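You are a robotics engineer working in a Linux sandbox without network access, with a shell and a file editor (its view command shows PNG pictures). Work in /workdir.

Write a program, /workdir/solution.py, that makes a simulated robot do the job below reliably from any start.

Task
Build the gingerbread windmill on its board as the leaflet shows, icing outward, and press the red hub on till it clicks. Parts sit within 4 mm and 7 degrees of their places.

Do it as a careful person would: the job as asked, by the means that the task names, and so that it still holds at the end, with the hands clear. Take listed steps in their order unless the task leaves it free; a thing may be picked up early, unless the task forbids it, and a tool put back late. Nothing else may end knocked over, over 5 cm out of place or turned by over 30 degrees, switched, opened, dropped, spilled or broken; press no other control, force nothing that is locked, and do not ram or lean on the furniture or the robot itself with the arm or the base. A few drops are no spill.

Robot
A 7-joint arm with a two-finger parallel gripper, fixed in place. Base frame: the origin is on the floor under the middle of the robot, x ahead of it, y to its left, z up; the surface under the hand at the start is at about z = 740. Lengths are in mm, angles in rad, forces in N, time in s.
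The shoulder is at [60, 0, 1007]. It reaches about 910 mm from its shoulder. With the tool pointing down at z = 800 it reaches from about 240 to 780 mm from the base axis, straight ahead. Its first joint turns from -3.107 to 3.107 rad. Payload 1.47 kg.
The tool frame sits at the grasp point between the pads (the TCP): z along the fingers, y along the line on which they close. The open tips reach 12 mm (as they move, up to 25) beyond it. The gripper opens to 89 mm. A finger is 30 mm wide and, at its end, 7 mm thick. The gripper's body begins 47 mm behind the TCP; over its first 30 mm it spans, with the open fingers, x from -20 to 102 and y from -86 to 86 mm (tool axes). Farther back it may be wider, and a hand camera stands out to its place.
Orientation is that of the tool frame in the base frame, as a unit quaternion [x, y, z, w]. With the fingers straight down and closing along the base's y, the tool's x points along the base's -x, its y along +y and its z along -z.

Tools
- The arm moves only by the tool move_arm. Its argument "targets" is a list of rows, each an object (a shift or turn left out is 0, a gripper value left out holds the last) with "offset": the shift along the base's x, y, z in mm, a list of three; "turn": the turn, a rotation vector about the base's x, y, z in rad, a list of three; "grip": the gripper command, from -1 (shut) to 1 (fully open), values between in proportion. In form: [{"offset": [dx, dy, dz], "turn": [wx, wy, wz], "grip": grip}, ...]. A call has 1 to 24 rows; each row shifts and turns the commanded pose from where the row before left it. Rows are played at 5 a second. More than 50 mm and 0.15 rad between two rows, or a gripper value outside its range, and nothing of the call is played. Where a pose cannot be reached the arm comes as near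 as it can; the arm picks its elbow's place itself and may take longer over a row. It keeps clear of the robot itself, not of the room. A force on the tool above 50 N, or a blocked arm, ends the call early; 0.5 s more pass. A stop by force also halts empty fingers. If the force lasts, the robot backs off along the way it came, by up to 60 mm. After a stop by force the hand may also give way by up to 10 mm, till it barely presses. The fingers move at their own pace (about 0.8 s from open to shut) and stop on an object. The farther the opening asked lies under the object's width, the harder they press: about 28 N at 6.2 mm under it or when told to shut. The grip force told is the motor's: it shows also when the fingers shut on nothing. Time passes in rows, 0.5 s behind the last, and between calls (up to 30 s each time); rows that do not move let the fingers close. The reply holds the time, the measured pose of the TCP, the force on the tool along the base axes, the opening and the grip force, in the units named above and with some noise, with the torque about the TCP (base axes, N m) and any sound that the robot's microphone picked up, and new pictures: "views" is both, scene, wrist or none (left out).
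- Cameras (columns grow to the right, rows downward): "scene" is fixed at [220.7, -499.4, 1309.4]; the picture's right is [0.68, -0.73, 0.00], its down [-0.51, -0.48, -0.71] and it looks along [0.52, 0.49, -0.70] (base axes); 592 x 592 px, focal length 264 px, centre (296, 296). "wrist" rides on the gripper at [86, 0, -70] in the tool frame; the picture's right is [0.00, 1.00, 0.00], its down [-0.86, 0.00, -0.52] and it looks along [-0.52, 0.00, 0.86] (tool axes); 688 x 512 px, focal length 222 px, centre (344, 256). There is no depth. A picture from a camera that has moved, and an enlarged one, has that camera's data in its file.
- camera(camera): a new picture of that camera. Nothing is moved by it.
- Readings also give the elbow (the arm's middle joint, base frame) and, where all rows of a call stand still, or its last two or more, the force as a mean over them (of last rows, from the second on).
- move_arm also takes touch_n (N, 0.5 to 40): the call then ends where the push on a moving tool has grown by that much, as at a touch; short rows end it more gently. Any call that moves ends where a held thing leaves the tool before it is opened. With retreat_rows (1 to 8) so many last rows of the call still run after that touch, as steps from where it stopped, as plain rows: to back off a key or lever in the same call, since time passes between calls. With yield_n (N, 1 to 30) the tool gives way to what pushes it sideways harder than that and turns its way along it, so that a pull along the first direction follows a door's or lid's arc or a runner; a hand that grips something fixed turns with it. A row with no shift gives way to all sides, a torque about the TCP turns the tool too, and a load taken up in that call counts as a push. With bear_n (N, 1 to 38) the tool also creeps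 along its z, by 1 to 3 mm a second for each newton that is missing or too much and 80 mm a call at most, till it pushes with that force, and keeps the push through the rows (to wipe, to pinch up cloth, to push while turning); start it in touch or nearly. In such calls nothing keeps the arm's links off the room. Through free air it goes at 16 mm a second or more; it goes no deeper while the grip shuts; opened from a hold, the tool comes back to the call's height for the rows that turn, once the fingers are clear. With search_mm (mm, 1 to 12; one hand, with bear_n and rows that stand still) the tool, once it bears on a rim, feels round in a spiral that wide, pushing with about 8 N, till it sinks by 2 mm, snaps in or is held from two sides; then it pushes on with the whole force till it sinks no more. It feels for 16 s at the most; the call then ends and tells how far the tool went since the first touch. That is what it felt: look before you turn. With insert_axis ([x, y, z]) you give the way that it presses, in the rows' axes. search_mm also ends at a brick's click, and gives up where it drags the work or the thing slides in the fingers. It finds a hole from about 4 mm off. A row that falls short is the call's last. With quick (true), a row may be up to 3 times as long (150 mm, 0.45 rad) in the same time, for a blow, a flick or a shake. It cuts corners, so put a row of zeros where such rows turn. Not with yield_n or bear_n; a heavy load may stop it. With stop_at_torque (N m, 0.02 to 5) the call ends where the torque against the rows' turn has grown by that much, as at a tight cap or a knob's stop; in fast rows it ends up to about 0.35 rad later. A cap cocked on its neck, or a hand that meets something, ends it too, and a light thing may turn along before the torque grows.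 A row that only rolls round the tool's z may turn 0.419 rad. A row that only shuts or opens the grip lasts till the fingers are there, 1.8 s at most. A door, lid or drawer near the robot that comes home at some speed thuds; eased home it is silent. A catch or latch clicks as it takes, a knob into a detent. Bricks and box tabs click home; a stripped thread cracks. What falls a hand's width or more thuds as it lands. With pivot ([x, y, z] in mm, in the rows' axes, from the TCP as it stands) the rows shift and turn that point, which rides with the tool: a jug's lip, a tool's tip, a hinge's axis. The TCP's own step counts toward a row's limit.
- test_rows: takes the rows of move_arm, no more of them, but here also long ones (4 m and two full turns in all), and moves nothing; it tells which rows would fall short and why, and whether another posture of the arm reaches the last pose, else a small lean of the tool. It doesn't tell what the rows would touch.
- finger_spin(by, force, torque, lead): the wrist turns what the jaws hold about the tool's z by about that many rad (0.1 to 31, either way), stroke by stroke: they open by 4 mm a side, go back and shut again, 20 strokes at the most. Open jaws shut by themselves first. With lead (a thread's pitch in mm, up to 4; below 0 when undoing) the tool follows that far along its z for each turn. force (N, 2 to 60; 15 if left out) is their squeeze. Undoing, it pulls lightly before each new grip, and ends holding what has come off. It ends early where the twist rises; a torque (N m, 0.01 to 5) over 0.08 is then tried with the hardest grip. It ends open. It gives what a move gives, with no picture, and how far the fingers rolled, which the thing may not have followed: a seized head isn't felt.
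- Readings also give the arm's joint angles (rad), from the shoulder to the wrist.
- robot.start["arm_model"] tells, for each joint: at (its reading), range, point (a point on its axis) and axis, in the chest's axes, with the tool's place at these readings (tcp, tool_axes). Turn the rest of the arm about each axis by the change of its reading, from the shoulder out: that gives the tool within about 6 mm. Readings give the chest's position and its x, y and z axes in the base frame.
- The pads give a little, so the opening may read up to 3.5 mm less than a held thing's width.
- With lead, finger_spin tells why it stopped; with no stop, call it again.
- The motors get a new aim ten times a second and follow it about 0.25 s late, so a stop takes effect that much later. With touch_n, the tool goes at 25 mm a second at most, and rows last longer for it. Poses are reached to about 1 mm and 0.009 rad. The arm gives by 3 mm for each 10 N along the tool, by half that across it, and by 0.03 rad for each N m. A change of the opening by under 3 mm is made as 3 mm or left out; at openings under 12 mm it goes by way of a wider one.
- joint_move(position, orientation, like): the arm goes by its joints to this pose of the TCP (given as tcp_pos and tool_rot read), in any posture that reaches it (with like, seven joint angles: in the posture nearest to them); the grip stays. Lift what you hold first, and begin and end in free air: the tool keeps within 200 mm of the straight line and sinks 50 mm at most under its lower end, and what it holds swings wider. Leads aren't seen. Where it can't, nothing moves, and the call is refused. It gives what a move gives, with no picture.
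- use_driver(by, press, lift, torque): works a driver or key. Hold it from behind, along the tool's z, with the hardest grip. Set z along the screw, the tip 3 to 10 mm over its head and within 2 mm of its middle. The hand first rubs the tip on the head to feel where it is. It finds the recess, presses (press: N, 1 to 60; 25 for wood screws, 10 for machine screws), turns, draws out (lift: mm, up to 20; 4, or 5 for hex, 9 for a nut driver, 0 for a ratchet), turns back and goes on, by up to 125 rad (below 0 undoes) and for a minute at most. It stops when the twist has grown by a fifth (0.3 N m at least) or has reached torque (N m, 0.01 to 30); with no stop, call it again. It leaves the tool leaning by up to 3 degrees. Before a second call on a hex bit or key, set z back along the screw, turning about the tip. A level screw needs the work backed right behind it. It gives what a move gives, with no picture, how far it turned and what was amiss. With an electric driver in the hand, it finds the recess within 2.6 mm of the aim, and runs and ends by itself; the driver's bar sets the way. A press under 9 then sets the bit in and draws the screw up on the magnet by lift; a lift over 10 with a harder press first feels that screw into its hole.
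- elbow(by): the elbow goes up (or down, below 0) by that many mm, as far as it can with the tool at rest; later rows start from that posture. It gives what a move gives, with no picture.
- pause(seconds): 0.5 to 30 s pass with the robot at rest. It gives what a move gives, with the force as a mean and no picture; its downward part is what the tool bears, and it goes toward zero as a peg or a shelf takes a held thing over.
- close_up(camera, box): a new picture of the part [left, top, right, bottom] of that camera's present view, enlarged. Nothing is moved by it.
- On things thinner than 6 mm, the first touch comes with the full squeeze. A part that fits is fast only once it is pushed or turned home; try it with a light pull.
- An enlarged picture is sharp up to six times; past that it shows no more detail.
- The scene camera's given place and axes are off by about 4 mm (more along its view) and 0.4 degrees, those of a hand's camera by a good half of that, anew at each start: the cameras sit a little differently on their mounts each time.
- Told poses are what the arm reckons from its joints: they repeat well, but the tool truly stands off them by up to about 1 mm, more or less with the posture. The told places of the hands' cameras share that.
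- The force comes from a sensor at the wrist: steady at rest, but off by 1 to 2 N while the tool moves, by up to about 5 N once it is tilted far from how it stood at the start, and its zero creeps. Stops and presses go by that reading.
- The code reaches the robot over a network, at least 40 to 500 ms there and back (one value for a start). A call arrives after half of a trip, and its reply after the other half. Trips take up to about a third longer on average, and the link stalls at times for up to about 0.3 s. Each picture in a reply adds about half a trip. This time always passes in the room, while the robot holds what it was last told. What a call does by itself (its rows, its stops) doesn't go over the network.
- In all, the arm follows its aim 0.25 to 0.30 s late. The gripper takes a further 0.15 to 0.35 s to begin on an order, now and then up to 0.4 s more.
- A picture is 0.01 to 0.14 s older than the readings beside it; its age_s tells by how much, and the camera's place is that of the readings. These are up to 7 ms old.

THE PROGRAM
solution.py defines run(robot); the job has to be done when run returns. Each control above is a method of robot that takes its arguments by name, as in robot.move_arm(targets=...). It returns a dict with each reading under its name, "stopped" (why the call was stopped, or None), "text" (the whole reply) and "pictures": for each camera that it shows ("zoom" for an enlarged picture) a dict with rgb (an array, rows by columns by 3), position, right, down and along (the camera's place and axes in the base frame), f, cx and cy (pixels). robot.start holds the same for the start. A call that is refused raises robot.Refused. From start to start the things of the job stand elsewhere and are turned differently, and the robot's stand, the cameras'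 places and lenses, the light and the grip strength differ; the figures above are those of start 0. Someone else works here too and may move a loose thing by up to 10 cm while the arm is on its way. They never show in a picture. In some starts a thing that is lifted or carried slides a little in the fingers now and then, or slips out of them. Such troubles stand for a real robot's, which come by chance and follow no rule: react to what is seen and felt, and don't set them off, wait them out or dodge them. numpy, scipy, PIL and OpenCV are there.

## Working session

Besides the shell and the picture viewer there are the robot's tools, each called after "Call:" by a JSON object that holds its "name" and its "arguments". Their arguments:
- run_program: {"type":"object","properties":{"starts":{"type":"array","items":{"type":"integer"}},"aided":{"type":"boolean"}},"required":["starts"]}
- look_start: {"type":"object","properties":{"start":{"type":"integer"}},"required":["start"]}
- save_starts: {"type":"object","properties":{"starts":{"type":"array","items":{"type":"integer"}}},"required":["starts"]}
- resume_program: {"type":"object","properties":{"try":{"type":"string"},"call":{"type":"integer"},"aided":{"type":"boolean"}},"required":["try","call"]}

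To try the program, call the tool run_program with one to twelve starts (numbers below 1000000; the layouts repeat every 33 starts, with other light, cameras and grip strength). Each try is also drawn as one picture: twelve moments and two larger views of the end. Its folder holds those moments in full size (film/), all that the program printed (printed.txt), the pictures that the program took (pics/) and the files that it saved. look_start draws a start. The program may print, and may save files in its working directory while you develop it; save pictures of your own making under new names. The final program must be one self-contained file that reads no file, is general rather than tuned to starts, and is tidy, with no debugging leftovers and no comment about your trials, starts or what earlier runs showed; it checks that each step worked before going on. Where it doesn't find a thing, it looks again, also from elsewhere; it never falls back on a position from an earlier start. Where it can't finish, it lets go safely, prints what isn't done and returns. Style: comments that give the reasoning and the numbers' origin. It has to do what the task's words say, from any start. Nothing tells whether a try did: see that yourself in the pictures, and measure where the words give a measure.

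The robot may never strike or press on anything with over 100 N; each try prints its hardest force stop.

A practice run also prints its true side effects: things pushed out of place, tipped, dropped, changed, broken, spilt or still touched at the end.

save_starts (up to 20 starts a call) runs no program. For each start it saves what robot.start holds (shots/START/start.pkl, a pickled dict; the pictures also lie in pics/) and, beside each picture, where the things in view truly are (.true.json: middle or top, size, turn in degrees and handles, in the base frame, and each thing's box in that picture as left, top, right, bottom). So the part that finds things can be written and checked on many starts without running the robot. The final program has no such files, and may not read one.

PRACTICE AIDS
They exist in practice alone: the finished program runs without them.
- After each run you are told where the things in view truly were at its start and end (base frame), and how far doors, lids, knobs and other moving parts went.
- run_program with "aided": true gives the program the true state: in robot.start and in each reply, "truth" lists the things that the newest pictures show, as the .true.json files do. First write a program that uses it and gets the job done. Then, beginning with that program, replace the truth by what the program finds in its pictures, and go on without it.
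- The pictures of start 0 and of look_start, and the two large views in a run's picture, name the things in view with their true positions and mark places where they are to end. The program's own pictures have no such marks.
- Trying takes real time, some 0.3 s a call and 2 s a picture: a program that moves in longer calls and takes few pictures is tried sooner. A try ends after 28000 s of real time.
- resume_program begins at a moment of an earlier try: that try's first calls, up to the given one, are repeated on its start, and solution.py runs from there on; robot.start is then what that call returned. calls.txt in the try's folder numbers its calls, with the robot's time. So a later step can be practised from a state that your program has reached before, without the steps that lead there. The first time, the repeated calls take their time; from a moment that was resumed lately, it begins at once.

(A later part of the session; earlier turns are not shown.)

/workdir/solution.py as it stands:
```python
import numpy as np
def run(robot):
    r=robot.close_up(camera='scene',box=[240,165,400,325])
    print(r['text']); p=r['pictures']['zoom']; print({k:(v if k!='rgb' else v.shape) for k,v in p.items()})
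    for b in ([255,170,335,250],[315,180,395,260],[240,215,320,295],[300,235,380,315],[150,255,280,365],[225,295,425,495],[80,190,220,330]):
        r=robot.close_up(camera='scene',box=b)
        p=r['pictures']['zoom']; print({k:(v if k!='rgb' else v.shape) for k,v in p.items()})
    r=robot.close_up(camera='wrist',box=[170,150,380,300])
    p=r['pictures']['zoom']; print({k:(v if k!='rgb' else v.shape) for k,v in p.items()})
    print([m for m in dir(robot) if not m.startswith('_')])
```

View /workdir/v/a.png

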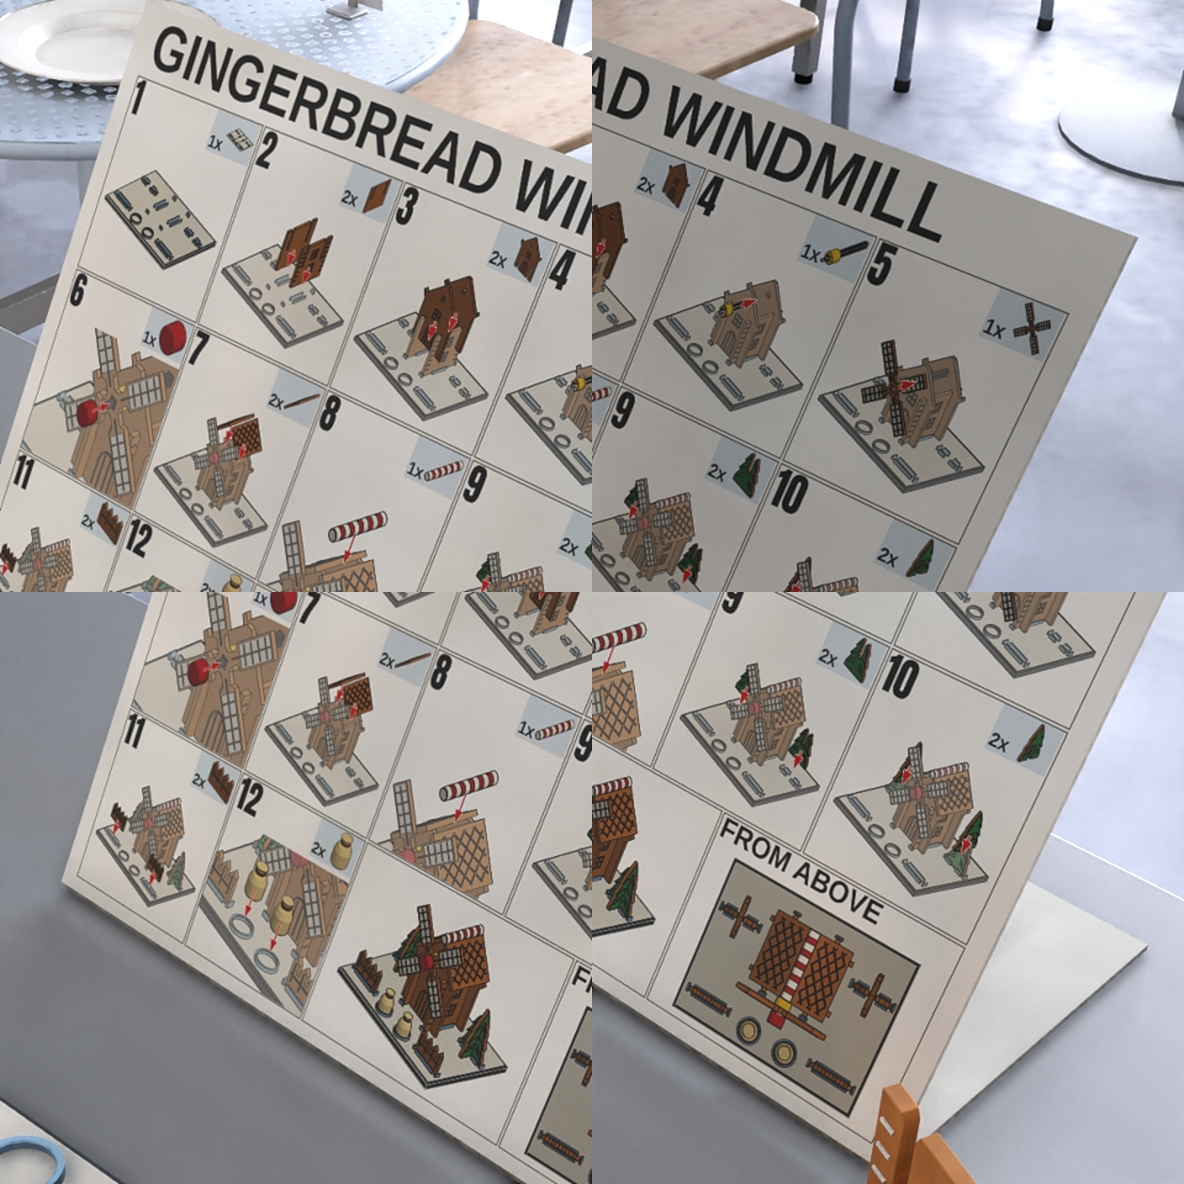

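View /workdir/v/b.png

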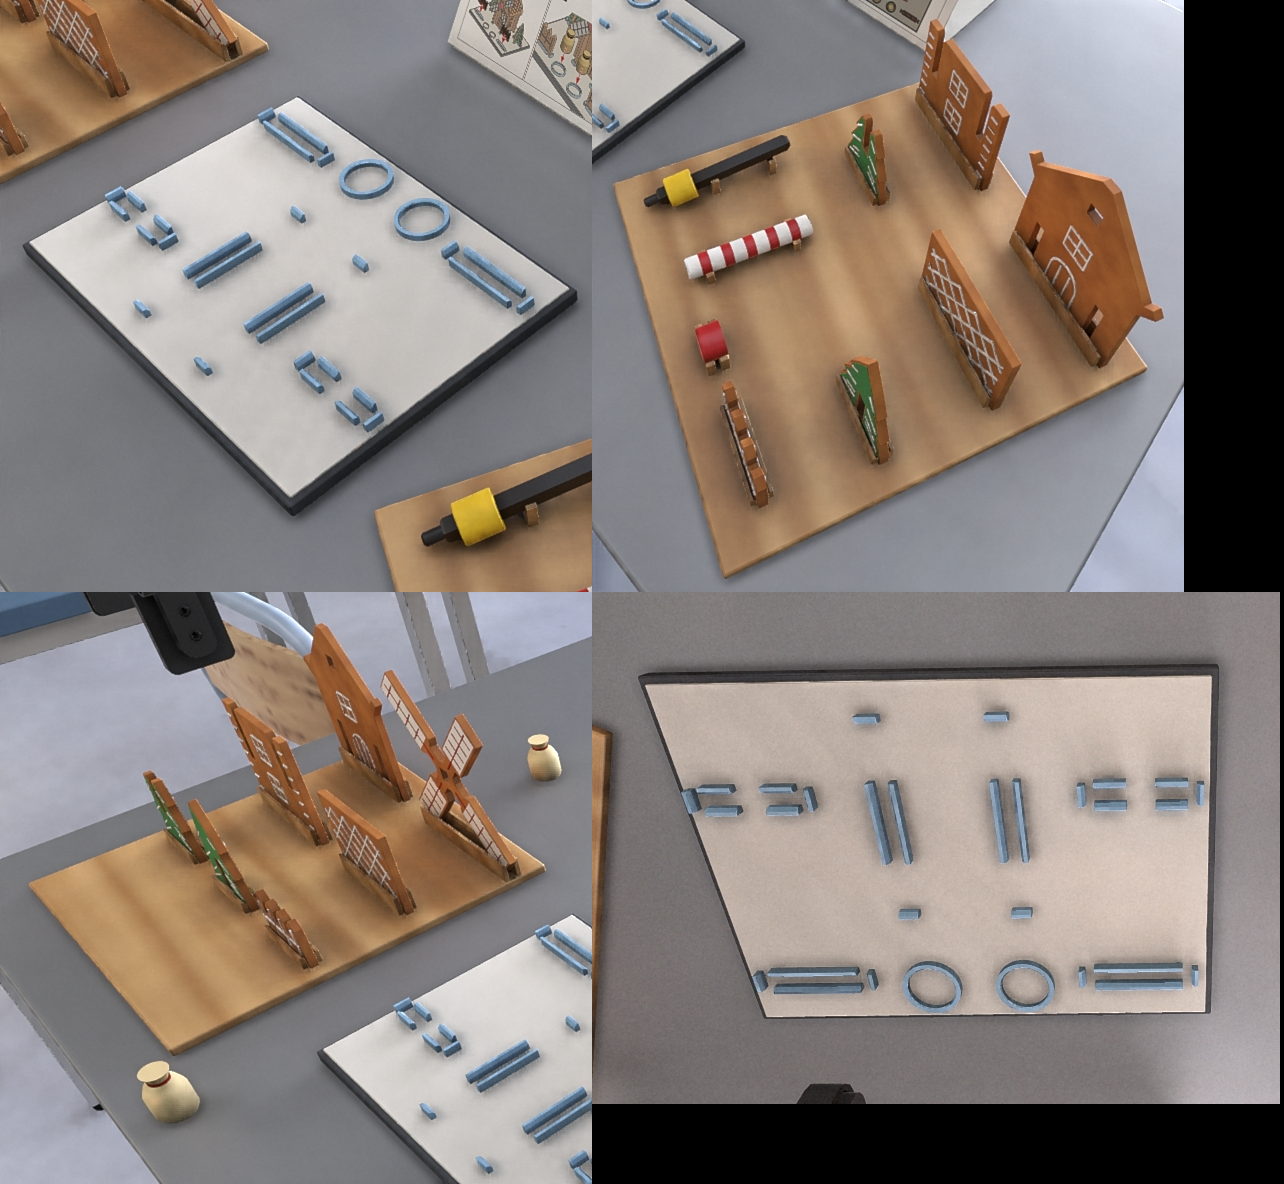

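```bash
cd /workdir; cat > tl.py <<'E'
import json,pickle,numpy as np
def truth(i):
    T={}
    for c in ('scene','wrist'):
        for t in json.load(open(f'/workdir/shots/{i}/pics/000_{c}.true.json'))['things']:
            T[(t['name'],tuple(t['centre']))]=t
    return list(T.values())
def start(i): return pickle.load(open(f'/workdir/shots/{i}/start.pkl','rb'))
E
python3 - <<'E'
from tl import *
np.set_printoptions(precision=0,suppress=True)
for i in list(range(34)):
    T=truth(i)
    sail=[t for t in T if 'sail' in t['name']][0]
    gs=[t for t in T if 'gable' in t['name']]
    gs.sort(key=lambda g:np.linalg.norm(np.subtract(g['centre'],sail['centre'])))
    out=''
    for g in gs:
        a=np.radians(g['yaw']); R=np.array([[np.cos(a),np.sin(a)],[-np.sin(a),np.cos(a)]])
        s=f" G{g['centre'][:2]} {g['yaw']:.0f}:"
        for t in T:
            if 'board' in t['name'] or 'sack' in t['name'] or 'gable' in t['name']: continue
            d=np.subtract(t['centre'],g['centre'])[:2]
            if min(gs,key=lambda q:np.linalg.norm(np.subtract(q['centre'],t['centre']))) is g:
                l=R@d
                if i<6: s+=f" {t['name'].replace('gingerbread ','')[:4]}({l[0]:.0f},{l[1]:.0f},{(t['yaw']-g['yaw']+180)%360-180:.0f})"
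        out+=s
    b=[t for t in T if 'board' in t['name']][0]
    print(i,'B',b['centre'][:2],b['yaw'],out,'sacks',[t['centre'] for t in T if 'sack' in t['name']])
E
```

```text
0 B [455.0, 43.0] 91.0  G[557.0, 508.0] -90: wall(14,-84,0) roof(164,-84,0) fork(-11,-170,0) poin(89,-169,0) fenc(189,-169,0) sail(166,1,0) G[546.0, -461.0] -114: wall(-155,1,0) roof(-1,-85,0) fork(-150,-84,0) poin(20,-170,0) fenc(8,-250,0) sacks [[680.0, 412.0, 759.0], [255.0, 220.0, 759.0]]
1 B [348.0, 381.0] 52.0  G[191.0, 790.0] -53: wall(13,-85,0) roof(163,-84,0) fork(-11,-169,0) poin(88,-169,0) fenc(188,-169,0) sail(166,1,0) G[745.0, 175.0] -50: wall(-155,-1,0) roof(0,-85,0) fork(-149,-86,0) poin(21,-170,0) fenc(11,-250,0) sacks [[20.0, 558.0, 767.0], [31.0, 645.0, 767.0]]
2 B [516.0, 411.0] 45.0  G[208.0, 752.0] -41: wall(14,-85,0) roof(163,-84,0) fork(-11,-170,0) poin(89,-169,0) fenc(189,-168,0) sail(166,1,0) G[829.0, 186.0] -41: wall(-155,0,0) roof(-0,-85,0) fork(-151,-84,0) poin(19,-170,0) fenc(9,-250,0) sacks [[47.0, 530.0, 767.0], [291.0, 297.0, 759.0]]
3 B [356.0, 452.0] -143.0  G[139.0, 787.0] -45: wall(13,-85,0) roof(163,-85,0) fork(-11,-170,0) poin(88,-170,0) fenc(188,-170,0) sail(166,1,0) G[742.0, 173.0] -53: wall(-155,-1,0) roof(-0,-85,0) fork(-149,-85,0) poin(21,-170,0) fenc(11,-250,0) sacks [[-77.0, 703.0, 759.0], [72.0, 803.0, 767.0]]
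4 B [492.0, 255.0] -44.0  G[296.0, 662.0] -40: wall(12,-85,0) roof(162,-86,0) fork(-13,-169,0) poin(87,-170,0) fenc(187,-171,0) sail(165,-1,0) G[875.0, 36.0] -43: wall(-155,-1,0) roof(1,-86,0) fork(-149,-86,0) poin(21,-171,0) fenc(12,-250,0) sacks [[107.0, 388.0, 759.0], [266.0, 411.0, 767.0]]
5 B [523.0, -58.0] 14.0  G[690.0, 361.0] -98: wall(12,-85,0) roof(163,-86,0) fork(-13,-171,0) poin(87,-171,0) fenc(187,-172,0) sail(166,-2,0) G[598.0, -536.0] -112: wall(-156,1,0) roof(-1,-85,0) fork(-150,-84,0) poin(19,-170,0) fenc(8,-250,0) sacks [[306.0, 33.0, 759.0], [473.0, 421.0, 767.0]]
6 B [452.0, -18.0] -89.0  G[633.0, 400.0] -89: G[610.0, -457.0] -91: sacks [[269.0, 109.0, 759.0], [306.0, 259.0, 759.0]]
7 B [515.0, 45.0] -90.0  G[678.0, 485.0] -83: G[714.0, -347.0] -63: sacks [[459.0, 370.0, 767.0], [370.0, 143.0, 759.0]]
8 B [357.0, 354.0] -46.0  G[237.0, 805.0] -45: G[798.0, 239.0] -28: sacks [[-45.0, 520.0, 759.0], [118.0, 459.0, 759.0]]
9 B [364.0, 426.0] 58.0  G[139.0, 787.0] -45: G[800.0, 246.0] -44: sacks [[-80.0, 713.0, 759.0], [14.0, 461.0, 754.0]]
10 B [390.0, 38.0] -93.0  G[556.0, 445.0] -93: G[536.0, -368.0] -89: sacks [[413.0, 537.0, 759.0], [291.0, 421.0, 767.0]]
11 B [488.0, -49.0] 13.0  G[534.0, 348.0] -89: G[580.0, -531.0] -105: sacks [[424.0, 486.0, 759.0], [343.0, 454.0, 759.0]]
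12 B [444.0, -101.0] -20.0  G[562.0, 308.0] -89: G[542.0, -556.0] -89: sacks [[335.0, 275.0, 767.0], [478.0, 394.0, 759.0]]
13 B [531.0, -45.0] 172.0  G[635.0, 443.0] -96: G[597.0, -464.0] -97: sacks [[350.0, 434.0, 767.0], [287.0, 213.0, 759.0]]
14 B [452.0, 291.0] -36.0  G[223.0, 733.0] -39: G[838.0, 101.0] -40: sacks [[236.0, 258.0, 759.0], [276.0, 516.0, 767.0]]
15 B [484.0, 1.0] 2.0  G[593.0, 516.0] -74: G[674.0, -370.0] -88: sacks [[464.0, 155.0, 759.0], [369.0, 383.0, 767.0]]
16 B [394.0, 435.0] -143.0  G[161.0, 762.0] -45: G[737.0, 246.0] -29: sacks [[310.0, 768.0, 759.0], [102.0, 426.0, 767.0]]
17 B [382.0, -63.0] -87.0  G[621.0, 342.0] -108: G[570.0, -468.0] -88: sacks [[499.0, 354.0, 767.0], [569.0, -50.0, 759.0]]
18 B [498.0, -71.0] -85.0  G[620.0, 344.0] -93: G[602.0, -499.0] -95: sacks [[353.0, 347.0, 767.0], [484.0, 174.0, 767.0]]
19 B [502.0, -151.0] -92.0  G[628.0, 274.0] -87: G[617.0, -589.0] -82: sacks [[337.0, -70.0, 759.0], [291.0, 58.0, 759.0]]
20 B [530.0, -74.0] -171.0  G[608.0, 316.0] -90: G[655.0, -487.0] -81: sacks [[673.0, 395.0, 759.0], [285.0, 356.0, 754.0]]
21 B [443.0, -11.0] -95.0  G[555.0, 408.0] -90: G[535.0, -477.0] -99: sacks [[664.0, 374.0, 759.0], [256.0, 425.0, 759.0]]
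22 B [533.0, -183.0] -167.0  G[690.0, 263.0] -107: G[664.0, -571.0] -83: sacks [[721.0, 123.0, 754.0], [431.0, 160.0, 767.0]]
23 B [498.0, -15.0] -86.0  G[647.0, 453.0] -91: G[635.0, -499.0] -107: sacks [[427.0, 247.0, 767.0], [322.0, 193.0, 759.0]]
24 B [502.0, -60.0] -88.0  G[674.0, 358.0] -102: G[655.0, -465.0] -78: sacks [[330.0, -111.0, 759.0], [301.0, 17.0, 759.0]]
25 B [559.0, 462.0] -40.0  G[245.0, 752.0] -45: G[847.0, 186.0] -30: sacks [[355.0, 394.0, 759.0], [100.0, 453.0, 759.0]]
26 B [543.0, -108.0] 92.0  G[567.0, 370.0] -78: G[542.0, -516.0] -87: sacks [[363.0, 16.0, 759.0], [391.0, 169.0, 767.0]]
27 B [500.0, 281.0] -48.0  G[271.0, 696.0] -37: G[878.0, 49.0] -50: sacks [[297.0, 393.0, 767.0], [466.0, 72.0, 759.0]]
28 B [470.0, -84.0] 174.0  G[552.0, 301.0] -88: G[639.0, -501.0] -93: sacks [[424.0, 255.0, 767.0], [363.0, 407.0, 759.0]]
29 B [474.0, -36.0] 11.0  G[609.0, 355.0] -97: G[585.0, -422.0] -85: sacks [[250.0, 191.0, 759.0], [563.0, 498.0, 759.0]]
30 B [475.0, 344.0] 43.0  G[159.0, 738.0] -36: G[830.0, 119.0] -57: sacks [[148.0, 425.0, 767.0], [240.0, 328.0, 759.0]]
31 B [439.0, 41.0] 97.0  G[622.0, 464.0] -96: G[599.0, -432.0] -101: sacks [[331.0, 290.0, 767.0], [417.0, 484.0, 767.0]]
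32 B [445.0, 412.0] 49.0  G[239.0, 788.0] -46: G[807.0, 150.0] -47: sacks [[239.0, 350.0, 759.0], [328.0, 240.0, 759.0]]
33 B [455.0, 43.0] 91.0  G[558.0, 507.0] -90: G[546.0, -462.0] -114: sacks [[680.0, 411.0, 759.0], [255.0, 220.0, 759.0]]
```

```bash
cd /workdir; mkdir -p src; cat > src/xlib.py <<'E'
import numpy as np, pickle
from scipy.spatial.transform import Rotation as Rot
np.set_printoptions(precision=2,suppress=True,linewidth=160)
def unit(v): v=np.array(v,float); return v/np.linalg.norm(v)
def rv(v): return Rot.from_rotvec(v).as_matrix()
CAMP=np.array([86.,0,-70]); CAMR=np.array([[0,1,0],[-0.8563,0,-0.5164],[-0.5164,0,0.8563]]).T
class X:
    def __init__(s,robot):
        s.r=robot; s.upd(robot.start); s.log=[]
    def upd(s,r):
        s.last=r; s.p=np.array(r['tcp_pos']); s.R=Rot.from_quat(r['tool_rot']).as_matrix(); return r
    def show(s,tag=''):
        r=s.last; print(tag,'t',r['t'],'p',r['tcp_pos'],'q',r['joint angles'],'F',r['ft_force'],'T',r['torque'],'op',r['opening'],r['finger_force'],'stop',r['stopped'])
    def jm(s,p,R,like=None):
        kw={} if like is None else {'like':list(map(float,like))}
        try: s.upd(s.r.joint_move(position=list(map(float,p)),orientation=Rot.from_matrix(R).as_quat().tolist(),**kw)); return True
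        except s.r.Refused as e: print('refused',e); return False
    def go(s,p,R=None,grip=None,step=45,**kw):
        R=s.R if R is None else R
        d=np.array(p)-s.p; w=Rot.from_matrix(R@s.R.T).as_rotvec()
        n=int(max(1,np.ceil(np.linalg.norm(d)/step),np.ceil(np.linalg.norm(w)/.14)))
        row={'offset':(d/n).tolist(),'turn':(w/n).tolist()}
        if grip is not None: row['grip']=grip
        while n>0:
            k=min(n,24); n-=k
            s.upd(s.r.move_arm(targets=[row]*k,**kw))
            if s.last['stopped']: break
        return s.last
    def campose(s,eye,at,down):
        a=unit(np.subtract(at,eye)); d=unit(np.array(down,float)-a*np.dot(a,down)); r=np.cross(d,a)
        R=np.stack([r,d,a],1)@CAMR.T
        return np.array(eye)-R@CAMP,R
    def zoom(s,at,half,cam='wrist'):
        if cam=='wrist':
            c=s.p+s.R@CAMP; v=(s.R@CAMR).T@(np.array(at)-c); f,cx,cy,W,H=221.9,344,256,688,512
        else:
            P=s.r.start['pictures']['scene']; v=np.array([P['right'],P['down'],P['along']])@(np.array(at)-P['position']); f,cx,cy,W,H=P['f'],296,296,592,592
        u,w=f*v[0]/v[2]+cx,f*v[1]/v[2]+cy; h=half*f/v[2]; hw=h*W/H
        u=np.clip(u,hw,W-hw); w=np.clip(w,h,H-h)
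        r=s.r.close_up(camera=cam,box=[float(u-hw),float(w-h),float(u+hw),float(w+h)])
        return r['pictures']['zoom']
E
cat > src/e1.py <<'E'
def run(robot):
    x=X(robot); x.show()
    # leaflet
    p,R=x.campose([500,0,1080],[740,0,880],[0,0,1])
    print(p,R)
    x.go(p,R); x.show()
    robot.camera(camera='wrist'); robot.camera(camera='scene')
    for b in ([200,130,360,250],[330,130,490,250],[200,220,360,340],[330,220,490,340]):
        robot.close_up(camera='wrist',box=b)
E
cat src/xlib.py src/e1.py > solution.py
```

```text
(no output)
```

Call:
{"name": "run_program", "arguments": {"starts": [0]}}

```text
start 0: the program ran to its end; ended at 4 s after 7 calls; force stops 0; side effects: none; picture: runs/004_start0/film.png
truly, at the start (base frame, mm): iced windmill board middle [455.0, 43.0, 750.0], turned 91.0 degrees; gingerbread wall middle [473.0, 494.0, 798.0], turned -90.0 degrees; gingerbread gable middle [557.0, 508.0, 823.0], turned -90.0 degrees; gingerbread roof middle [473.0, 344.0, 785.0], turned -90.0 degrees; forked gingerbread tree middle [387.0, 519.0, 784.0], turned -90.0 degrees; pointed gingerbread tree middle [388.0, 419.0, 794.0], turned -90.0 degrees; gingerbread fence middle [388.0, 319.0, 769.0], turned -90.0 degrees; marzipan sack middle [680.0, 412.0, 759.0], turned -41.0 degrees; gingerbread wall middle [610.0, -320.0, 798.0], turned -114.0 degrees; gingerbread gable middle [546.0, -461.0, 823.0], turned -114.0 degrees; gingerbread roof middle [469.0, -426.0, 785.0], turned -114.0 degrees; forked gingerbread tree middle [530.0, -290.0, 784.0], turned -114.0 degrees; pointed gingerbread tree middle [383.0, -410.0, 794.0], turned -114.0 degrees; gingerbread fence middle [314.0, -367.0, 769.0], turned -114.0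 degrees; marzipan sack middle [255.0, 220.0, 759.0], turned -117.0 degrees; gingerbread sail cross middle [558.0, 342.0, 822.0], turned -90.0 degrees
truly, at the end (base frame, mm): iced windmill board middle [455.0, 43.0, 750.0], turned 91.0 degrees; gingerbread wall middle [473.0, 494.0, 798.0], turned -90.0 degrees; gingerbread gable middle [557.0, 508.0, 823.0], turned -90.0 degrees; gingerbread roof middle [473.0, 344.0, 785.0], turned -90.0 degrees; forked gingerbread tree middle [387.0, 519.0, 784.0], turned -90.0 degrees; pointed gingerbread tree middle [388.0, 419.0, 794.0], turned -90.0 degrees; gingerbread fence middle [388.0, 319.0, 769.0], turned -90.0 degrees; marzipan sack middle [680.0, 412.0, 759.0], turned -41.0 degrees; gingerbread wall middle [610.0, -320.0, 798.0], turned -114.0 degrees; gingerbread gable middle [546.0, -461.0, 823.0], turned -114.0 degrees; gingerbread roof middle [469.0, -426.0, 785.0], turned -114.0 degrees; forked gingerbread tree middle [530.0, -290.0, 784.0], turned -114.0 degrees; pointed gingerbread tree middle [383.0, -410.0, 794.0], turned -114.0 degrees; gingerbread fence middle [314.0, -367.0, 769.0], turned -114.0 degrees; marzipan sack middle [255.0, 220.0, 759.0], turned -117.0 degrees; gingerbread sail cross middle [558.0, 342.0, 822.0], turned -90.0 degrees
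 t 0.0 p [363.5, 161.9, 1072.1] q [1.0, -0.504, -0.391, 2.173, -0.187, 1.443, -2.464] F [0.0, 0.0, 0.0] T [0.0, 0.0, 0.0] op 88.8 0.0 stop None
[ 604.17    0.   1042.  ] [[-0.94  0.    0.33]
 [ 0.    1.    0.  ]
 [-0.33  0.   -0.94]]
 t 2.4 p [604.4, -0.1, 1041.7] q [1.237, -0.077, -1.206, 1.963, -0.106, 0.876, -3.065] F [-0.2, 0.1, -0.3] T [-0.01, -0.04, 0.0] op 88.8 0.0 stop None
```

```bash
cd /workdir; cat > mont.py <<'E'
import sys,glob
from PIL import Image
out=sys.argv[1]; cols=int(sys.argv[2]); fs=sys.argv[3:]
ims=[Image.open(f).convert('RGB') for f in fs]
w=max(i.size[0] for i in ims); h=max(i.size[1] for i in ims)
M=Image.new('RGB',(w*cols,h*((len(ims)+cols-1)//cols)))
for k,im in enumerate(ims): M.paste(im,((k%cols)*w,(k//cols)*h))
M.save(out)
E
ls runs/004_start0/pics; python3 mont.py v/a.png 2 runs/004_start0/pics/00[1-9]_{wrist,scene}.png
```

```text
000_scene.json
000_scene.png
000_wrist.json
000_wrist.png
002_wrist.json
002_wrist.png
003_scene.json
003_scene.png
004_zoom.json
004_zoom.png
005_zoom.json
005_zoom.png
006_zoom.json
006_zoom.png
007_zoom.json
007_zoom.png
```

View /workdir/v/a.png

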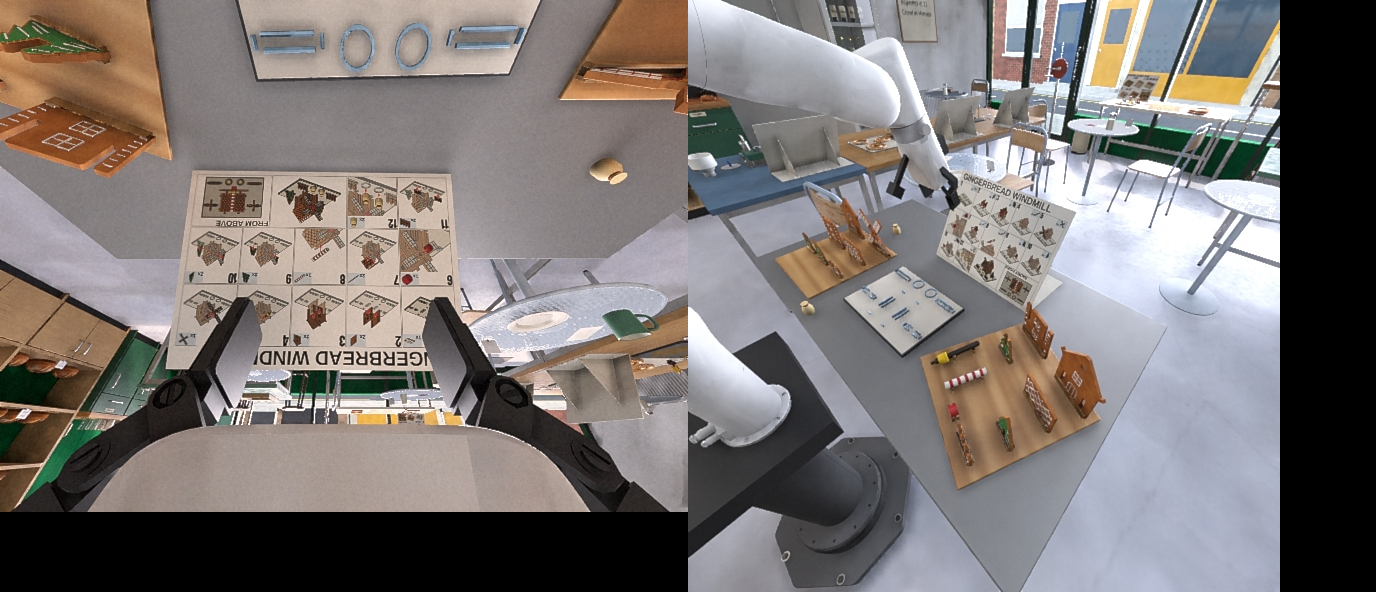

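```bash
cd /workdir; python3 - <<'E'
import json,numpy as np
def ray(f,u,v):
    c=json.load(open(f)); d=np.array(c['right'])*(u-c['cx'])/c['f']+np.array(c['down'])*(v-c['cy'])/c['f']+np.array(c['along']); return np.array(c['position']),d/np.linalg.norm(d)
def tri(rs):
    A=sum(np.eye(3)-np.outer(d,d) for o,d in rs); b=sum((np.eye(3)-np.outer(d,d))@o for o,d in rs); return np.linalg.solve(A,b)
P='runs/004_start0/pics/'
for w,s in (((191,171),(341,311)),((450,174),(249,253)),((167,369),(388,211)),((468,371),(274,170))):
    print(tri([ray(P+'002_wrist.json',*w),ray(P+'003_scene.json',*s)]))
E
```

```text
[ 683.41806338 -244.41696531  749.8244106 ]
[688.64773155 170.469877   747.99834864]
[ 830.70621796 -242.80027518 1002.42992999]
[ 821.60346035  161.12685986 1006.68416303]
```

```bash
cd /workdir; cat > src/e1.py <<'E'
def run(robot):
    x=X(robot)
    A=np.array([686,170.,748]); ex=np.array([-2,-414.,0]); ey=np.array([140,0,258.])
    p,R=x.campose([520,-35,1130],[745,-35,900],[0,0,1])
    p,R=x.campose([530,-35,1100],[765,-35,940],[0,0,1])
    x.go(p,R); x.show()
    robot.camera(camera='wrist')
    for j,v in enumerate((.745,.455,.165)):
        for u in ((.11,.305,.5,.695,.89) if j<2 else (.11,.305,.55,.84)):
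            x.zoom(A+ex*u+ey*v,50)
E
cat src/xlib.py src/e1.py > solution.py
```

```text
(no output)
```

Call:
{"name": "run_program", "arguments": {"starts": [0]}}

```text
start 0: the program ran to its end; ended at 7 s after 16 calls; force stops 0; side effects: none; picture: runs/005_start0/film.png
truly, at the start (base frame, mm): iced windmill board middle [455.0, 43.0, 750.0], turned 91.0 degrees; gingerbread wall middle [473.0, 494.0, 798.0], turned -90.0 degrees; gingerbread gable middle [557.0, 508.0, 823.0], turned -90.0 degrees; gingerbread roof middle [473.0, 344.0, 785.0], turned -90.0 degrees; forked gingerbread tree middle [387.0, 519.0, 784.0], turned -90.0 degrees; pointed gingerbread tree middle [388.0, 419.0, 794.0], turned -90.0 degrees; gingerbread fence middle [388.0, 319.0, 769.0], turned -90.0 degrees; marzipan sack middle [680.0, 412.0, 759.0], turned -41.0 degrees; gingerbread wall middle [610.0, -320.0, 798.0], turned -114.0 degrees; gingerbread gable middle [546.0, -461.0, 823.0], turned -114.0 degrees; gingerbread roof middle [469.0, -426.0, 785.0], turned -114.0 degrees; forked gingerbread tree middle [530.0, -290.0, 784.0], turned -114.0 degrees; pointed gingerbread tree middle [383.0, -410.0, 794.0], turned -114.0 degrees; gingerbread fence middle [314.0, -367.0, 769.0], turned -114.0 degrees; marzipan sack middle [255.0, 220.0, 759.0], turned -117.0 degrees; gingerbread sail cross middle [558.0, 342.0, 822.0], turned -90.0 degrees
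truly, at the end (base frame, mm): iced windmill board middle [455.0, 43.0, 750.0], turned 91.0 degrees; gingerbread wall middle [473.0, 494.0, 798.0], turned -90.0 degrees; gingerbread gable middle [557.0, 508.0, 823.0], turned -90.0 degrees; gingerbread roof middle [473.0, 344.0, 785.0], turned -90.0 degrees; forked gingerbread tree middle [387.0, 519.0, 784.0], turned -90.0 degrees; pointed gingerbread tree middle [388.0, 419.0, 794.0], turned -90.0 degrees; gingerbread fence middle [388.0, 319.0, 769.0], turned -90.0 degrees; marzipan sack middle [680.0, 412.0, 759.0], turned -41.0 degrees; gingerbread wall middle [610.0, -320.0, 798.0], turned -114.0 degrees; gingerbread gable middle [546.0, -461.0, 823.0], turned -114.0 degrees; gingerbread roof middle [469.0, -426.0, 785.0], turned -114.0 degrees; forked gingerbread tree middle [530.0, -290.0, 784.0], turned -114.0 degrees; pointed gingerbread tree middle [383.0, -410.0, 794.0], turned -114.0 degrees; gingerbread fence middle [314.0, -367.0, 769.0], turned -114.0 degrees; marzipan sack middle [255.0, 220.0, 759.0], turned -117.0 degrees; gingerbread sail cross middle [558.0, 342.0, 822.0], turned -90.0 degrees
 t 2.4 p [637.1, -35.2, 1072.5] q [1.635, -0.176, -1.623, 1.869, -0.223, 0.843, -3.056] F [0.0, 0.4, -0.1] T [-0.05, -0.03, -0.03] op 88.8 0.0 stop None
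```

```bash
cd /workdir; d=$(ls -d runs/*|tail -1); python3 - $d <<'E'
import sys,glob
from PIL import Image
fs=sorted(glob.glob(sys.argv[1]+'/pics/*zoom.png'))
ims=[Image.open(f).rotate(180) for f in fs]
for n,sub in (('a',ims[1:7]),('b',ims[7:13]),('c',ims[13:])):
    M=Image.new('RGB',(600*3,512*2))
    for k,im in enumerate(sub): M.paste(im.crop((44,0,644,512)),((k%3)*600,(k//3)*512))
    M.save(f'v/{n}.png')
ims[13].save('v/c.png')
E
```

```text
(no output)
```

View /workdir/v/a.png

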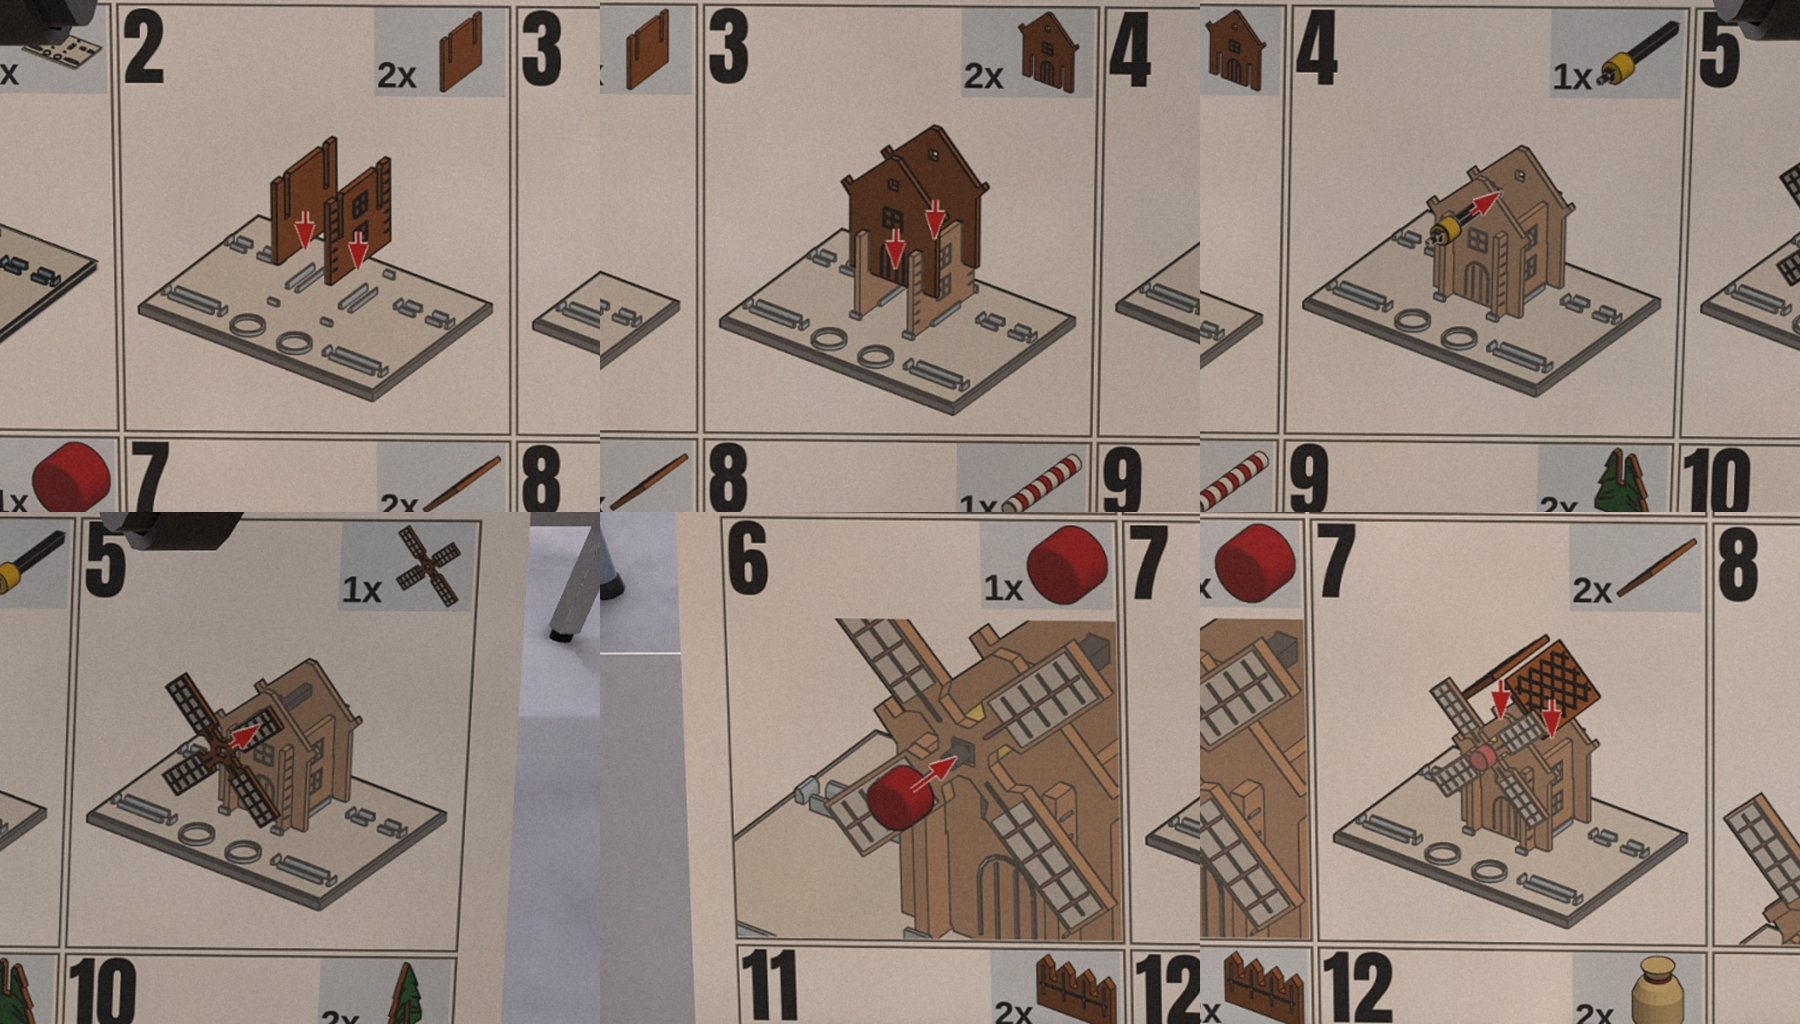

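View /workdir/v/b.png

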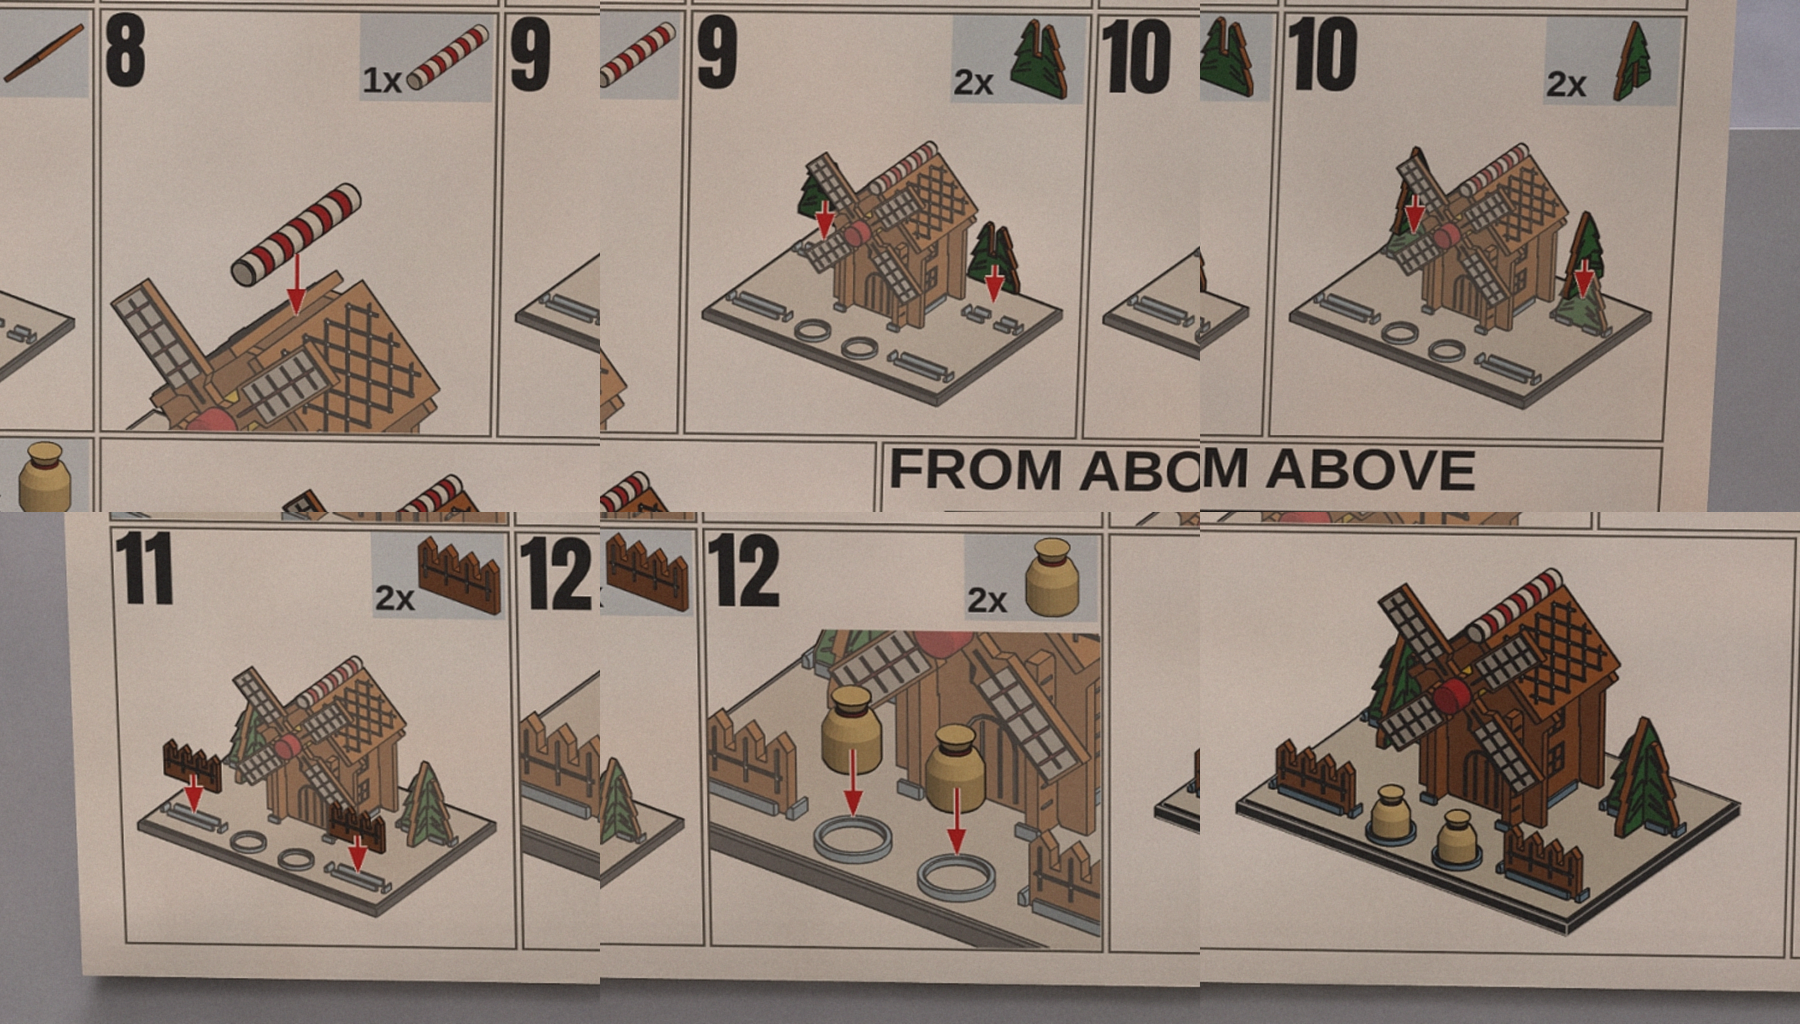

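View /workdir/v/c.png

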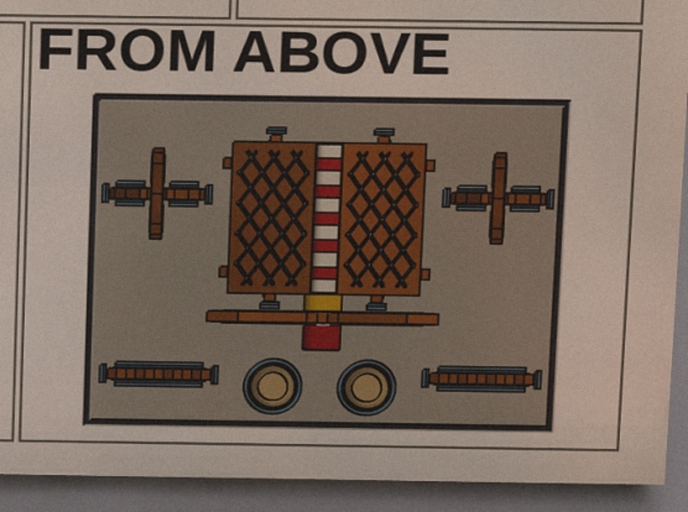

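```bash
cd /workdir; cat >> src/xlib.py <<'E'

class Kin:
    def __init__(s,start):
        m=start['arm_model']; C=np.array(start['chest axes']).T; o=np.array(start['chest position'])
        s.q0=np.array(m['at']); s.rng=np.array(m['range'])
        s.pt=np.array(m['point'])@C.T+o; s.ax=np.array([unit(C@a) for a in m['axis']])
        s.p0=C@m['tcp']+o; s.R0=Rot.from_matrix(C@np.array(m['tool_axes']).T).as_matrix()
        s.K=np.array([[[0,-a[2],a[1]],[a[2],0,-a[0]],[-a[1],a[0],0]] for a in s.ax]); s.K2=s.K@s.K
    def fk(s,q):
        d=q-s.q0; Rs=np.eye(3)+np.sin(d)[:,None,None]*s.K+(1-np.cos(d))[:,None,None]*s.K2
        R=np.eye(3); t=np.zeros(3); P=np.empty((7,3)); A=np.empty((7,3))
        for i in range(7):
            P[i]=R@s.pt[i]+t; A[i]=R@s.ax[i]
            t=t+R@(s.pt[i]-Rs[i]@s.pt[i]); R=R@Rs[i]
        return R@s.p0+t,R@s.R0,P,A
    def ik(s,p,R,q,it=60,marg=.03):
        q=np.array(q,float)
        for _ in range(it):
            pp,RR,P,A=s.fk(q); e=np.r_[(p-pp)/300,Rot.from_matrix(R@RR.T).as_rotvec()]
            n=np.linalg.norm(e)
            if n<3e-4: return q
            J=np.vstack([np.cross(A,pp-P).T/300,A.T])
            dq=J.T@np.linalg.solve(J@J.T+np.eye(6)*(1e-5+.02*n*n),e)
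            dq*=min(1,.4/np.abs(dq).max())
            q=np.clip(q+dq,s.rng[:,0]+marg,s.rng[:,1]-marg)
        return None
    def best(s,p,R,cur):
        az=np.arctan2(p[1],p[0]-60); out=[]
        for q3 in (0,-.6,.6):
          for q7 in (-2.4,0,2.4):
            q=s.ik(p,R,[az-q3*.5,.1,q3,1.4,0,1.3,q7])
            if q is not None: out.append((abs(q[2])+abs(q[4])*.5+max(0,abs(q[6])-2.6)*3+.05*np.abs(q-cur).sum(),tuple(q)))
        return np.array(min(out)[1]) if out else None
def jm(x,p,R):
    if not hasattr(x,'kin'): x.kin=Kin(x.r.start)
    q=x.kin.best(np.array(p,float),R,np.array(x.last['joint angles']))
    if q is None: print('no ik',p); return False
    return x.jm(p,R,q)
def view(x,at,az,el,dist,zmin=930,flip=False):
    az,el=np.radians([az,el]); d=np.array([np.cos(az)*np.cos(el),np.sin(az)*np.cos(el),np.sin(el)])
    while True:
        p,R=x.campose(np.array(at)+d*dist,at,[-np.cos(az),-np.sin(az),0] if not flip else [np.cos(az),np.sin(az),0])
        if p[2]>=zmin: break
        dist+=5
    return jm(x,p,R)
E
cat > src/e1.py <<'E'
def run(robot):
    x=X(robot)
    L=[]
    def shot(name,at,half):
        P=x.zoom(at,half); L.append((name,dict(P),x.p.copy(),x.R.copy(),x.last['joint angles']))
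    # board from several sides
    for az,el in ((180,60),(90,60),(-90,60),(0,80),(135,50),(-45,65)):
        if view(x,[455,43,750],az,el,260,zmin=900):
            x.show(f'board{az}')
            shot(f'board_{az}',[455,43,750],170)
            shot(f'boardc_{az}',[435,43,750],70)
            if az in (180,90):
                shot(f'boardt_{az}',[415,150,750],50); shot(f'boardf_{az}',[530,120,750],60)
    parts={'wall':([473,494,798],65),'gable':([557,508,823],90),'roof':([473,344,785],55),'fork':([387,519,784],48),'point':([388,419,794],55),'fence':([388,319,769],42),'sail':([558,342,822],95)}
    for at,az,el in (([473,430,800],180,42),([400,420,790],180,40),([473,430,800],120,50),([473,430,800],-100,45),([473,430,800],-20,70)):
        if view(x,at,az,el,250):
            x.show(f'A{az}')
            for n,(c,h) in parts.items(): shot(f'{n}_{az}_{at[0]}',c,h)
    for az,el in ((150,45),(66,45),(-114,50),(100,85)):
        if view(x,[385,-250,765],az,el,170,zmin=880):
            x.show(f'B{az}')
            shot(f'axle_{az}',[420,-190,765],70); shot(f'candy_{az}',[400,-250,765],60); shot(f'hub_{az}',[335,-300,765],35)
    pickle.dump(L,open('L.pkl','wb'))
E
cat src/xlib.py src/e1.py > solution.py
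```

```text
(no output)
```

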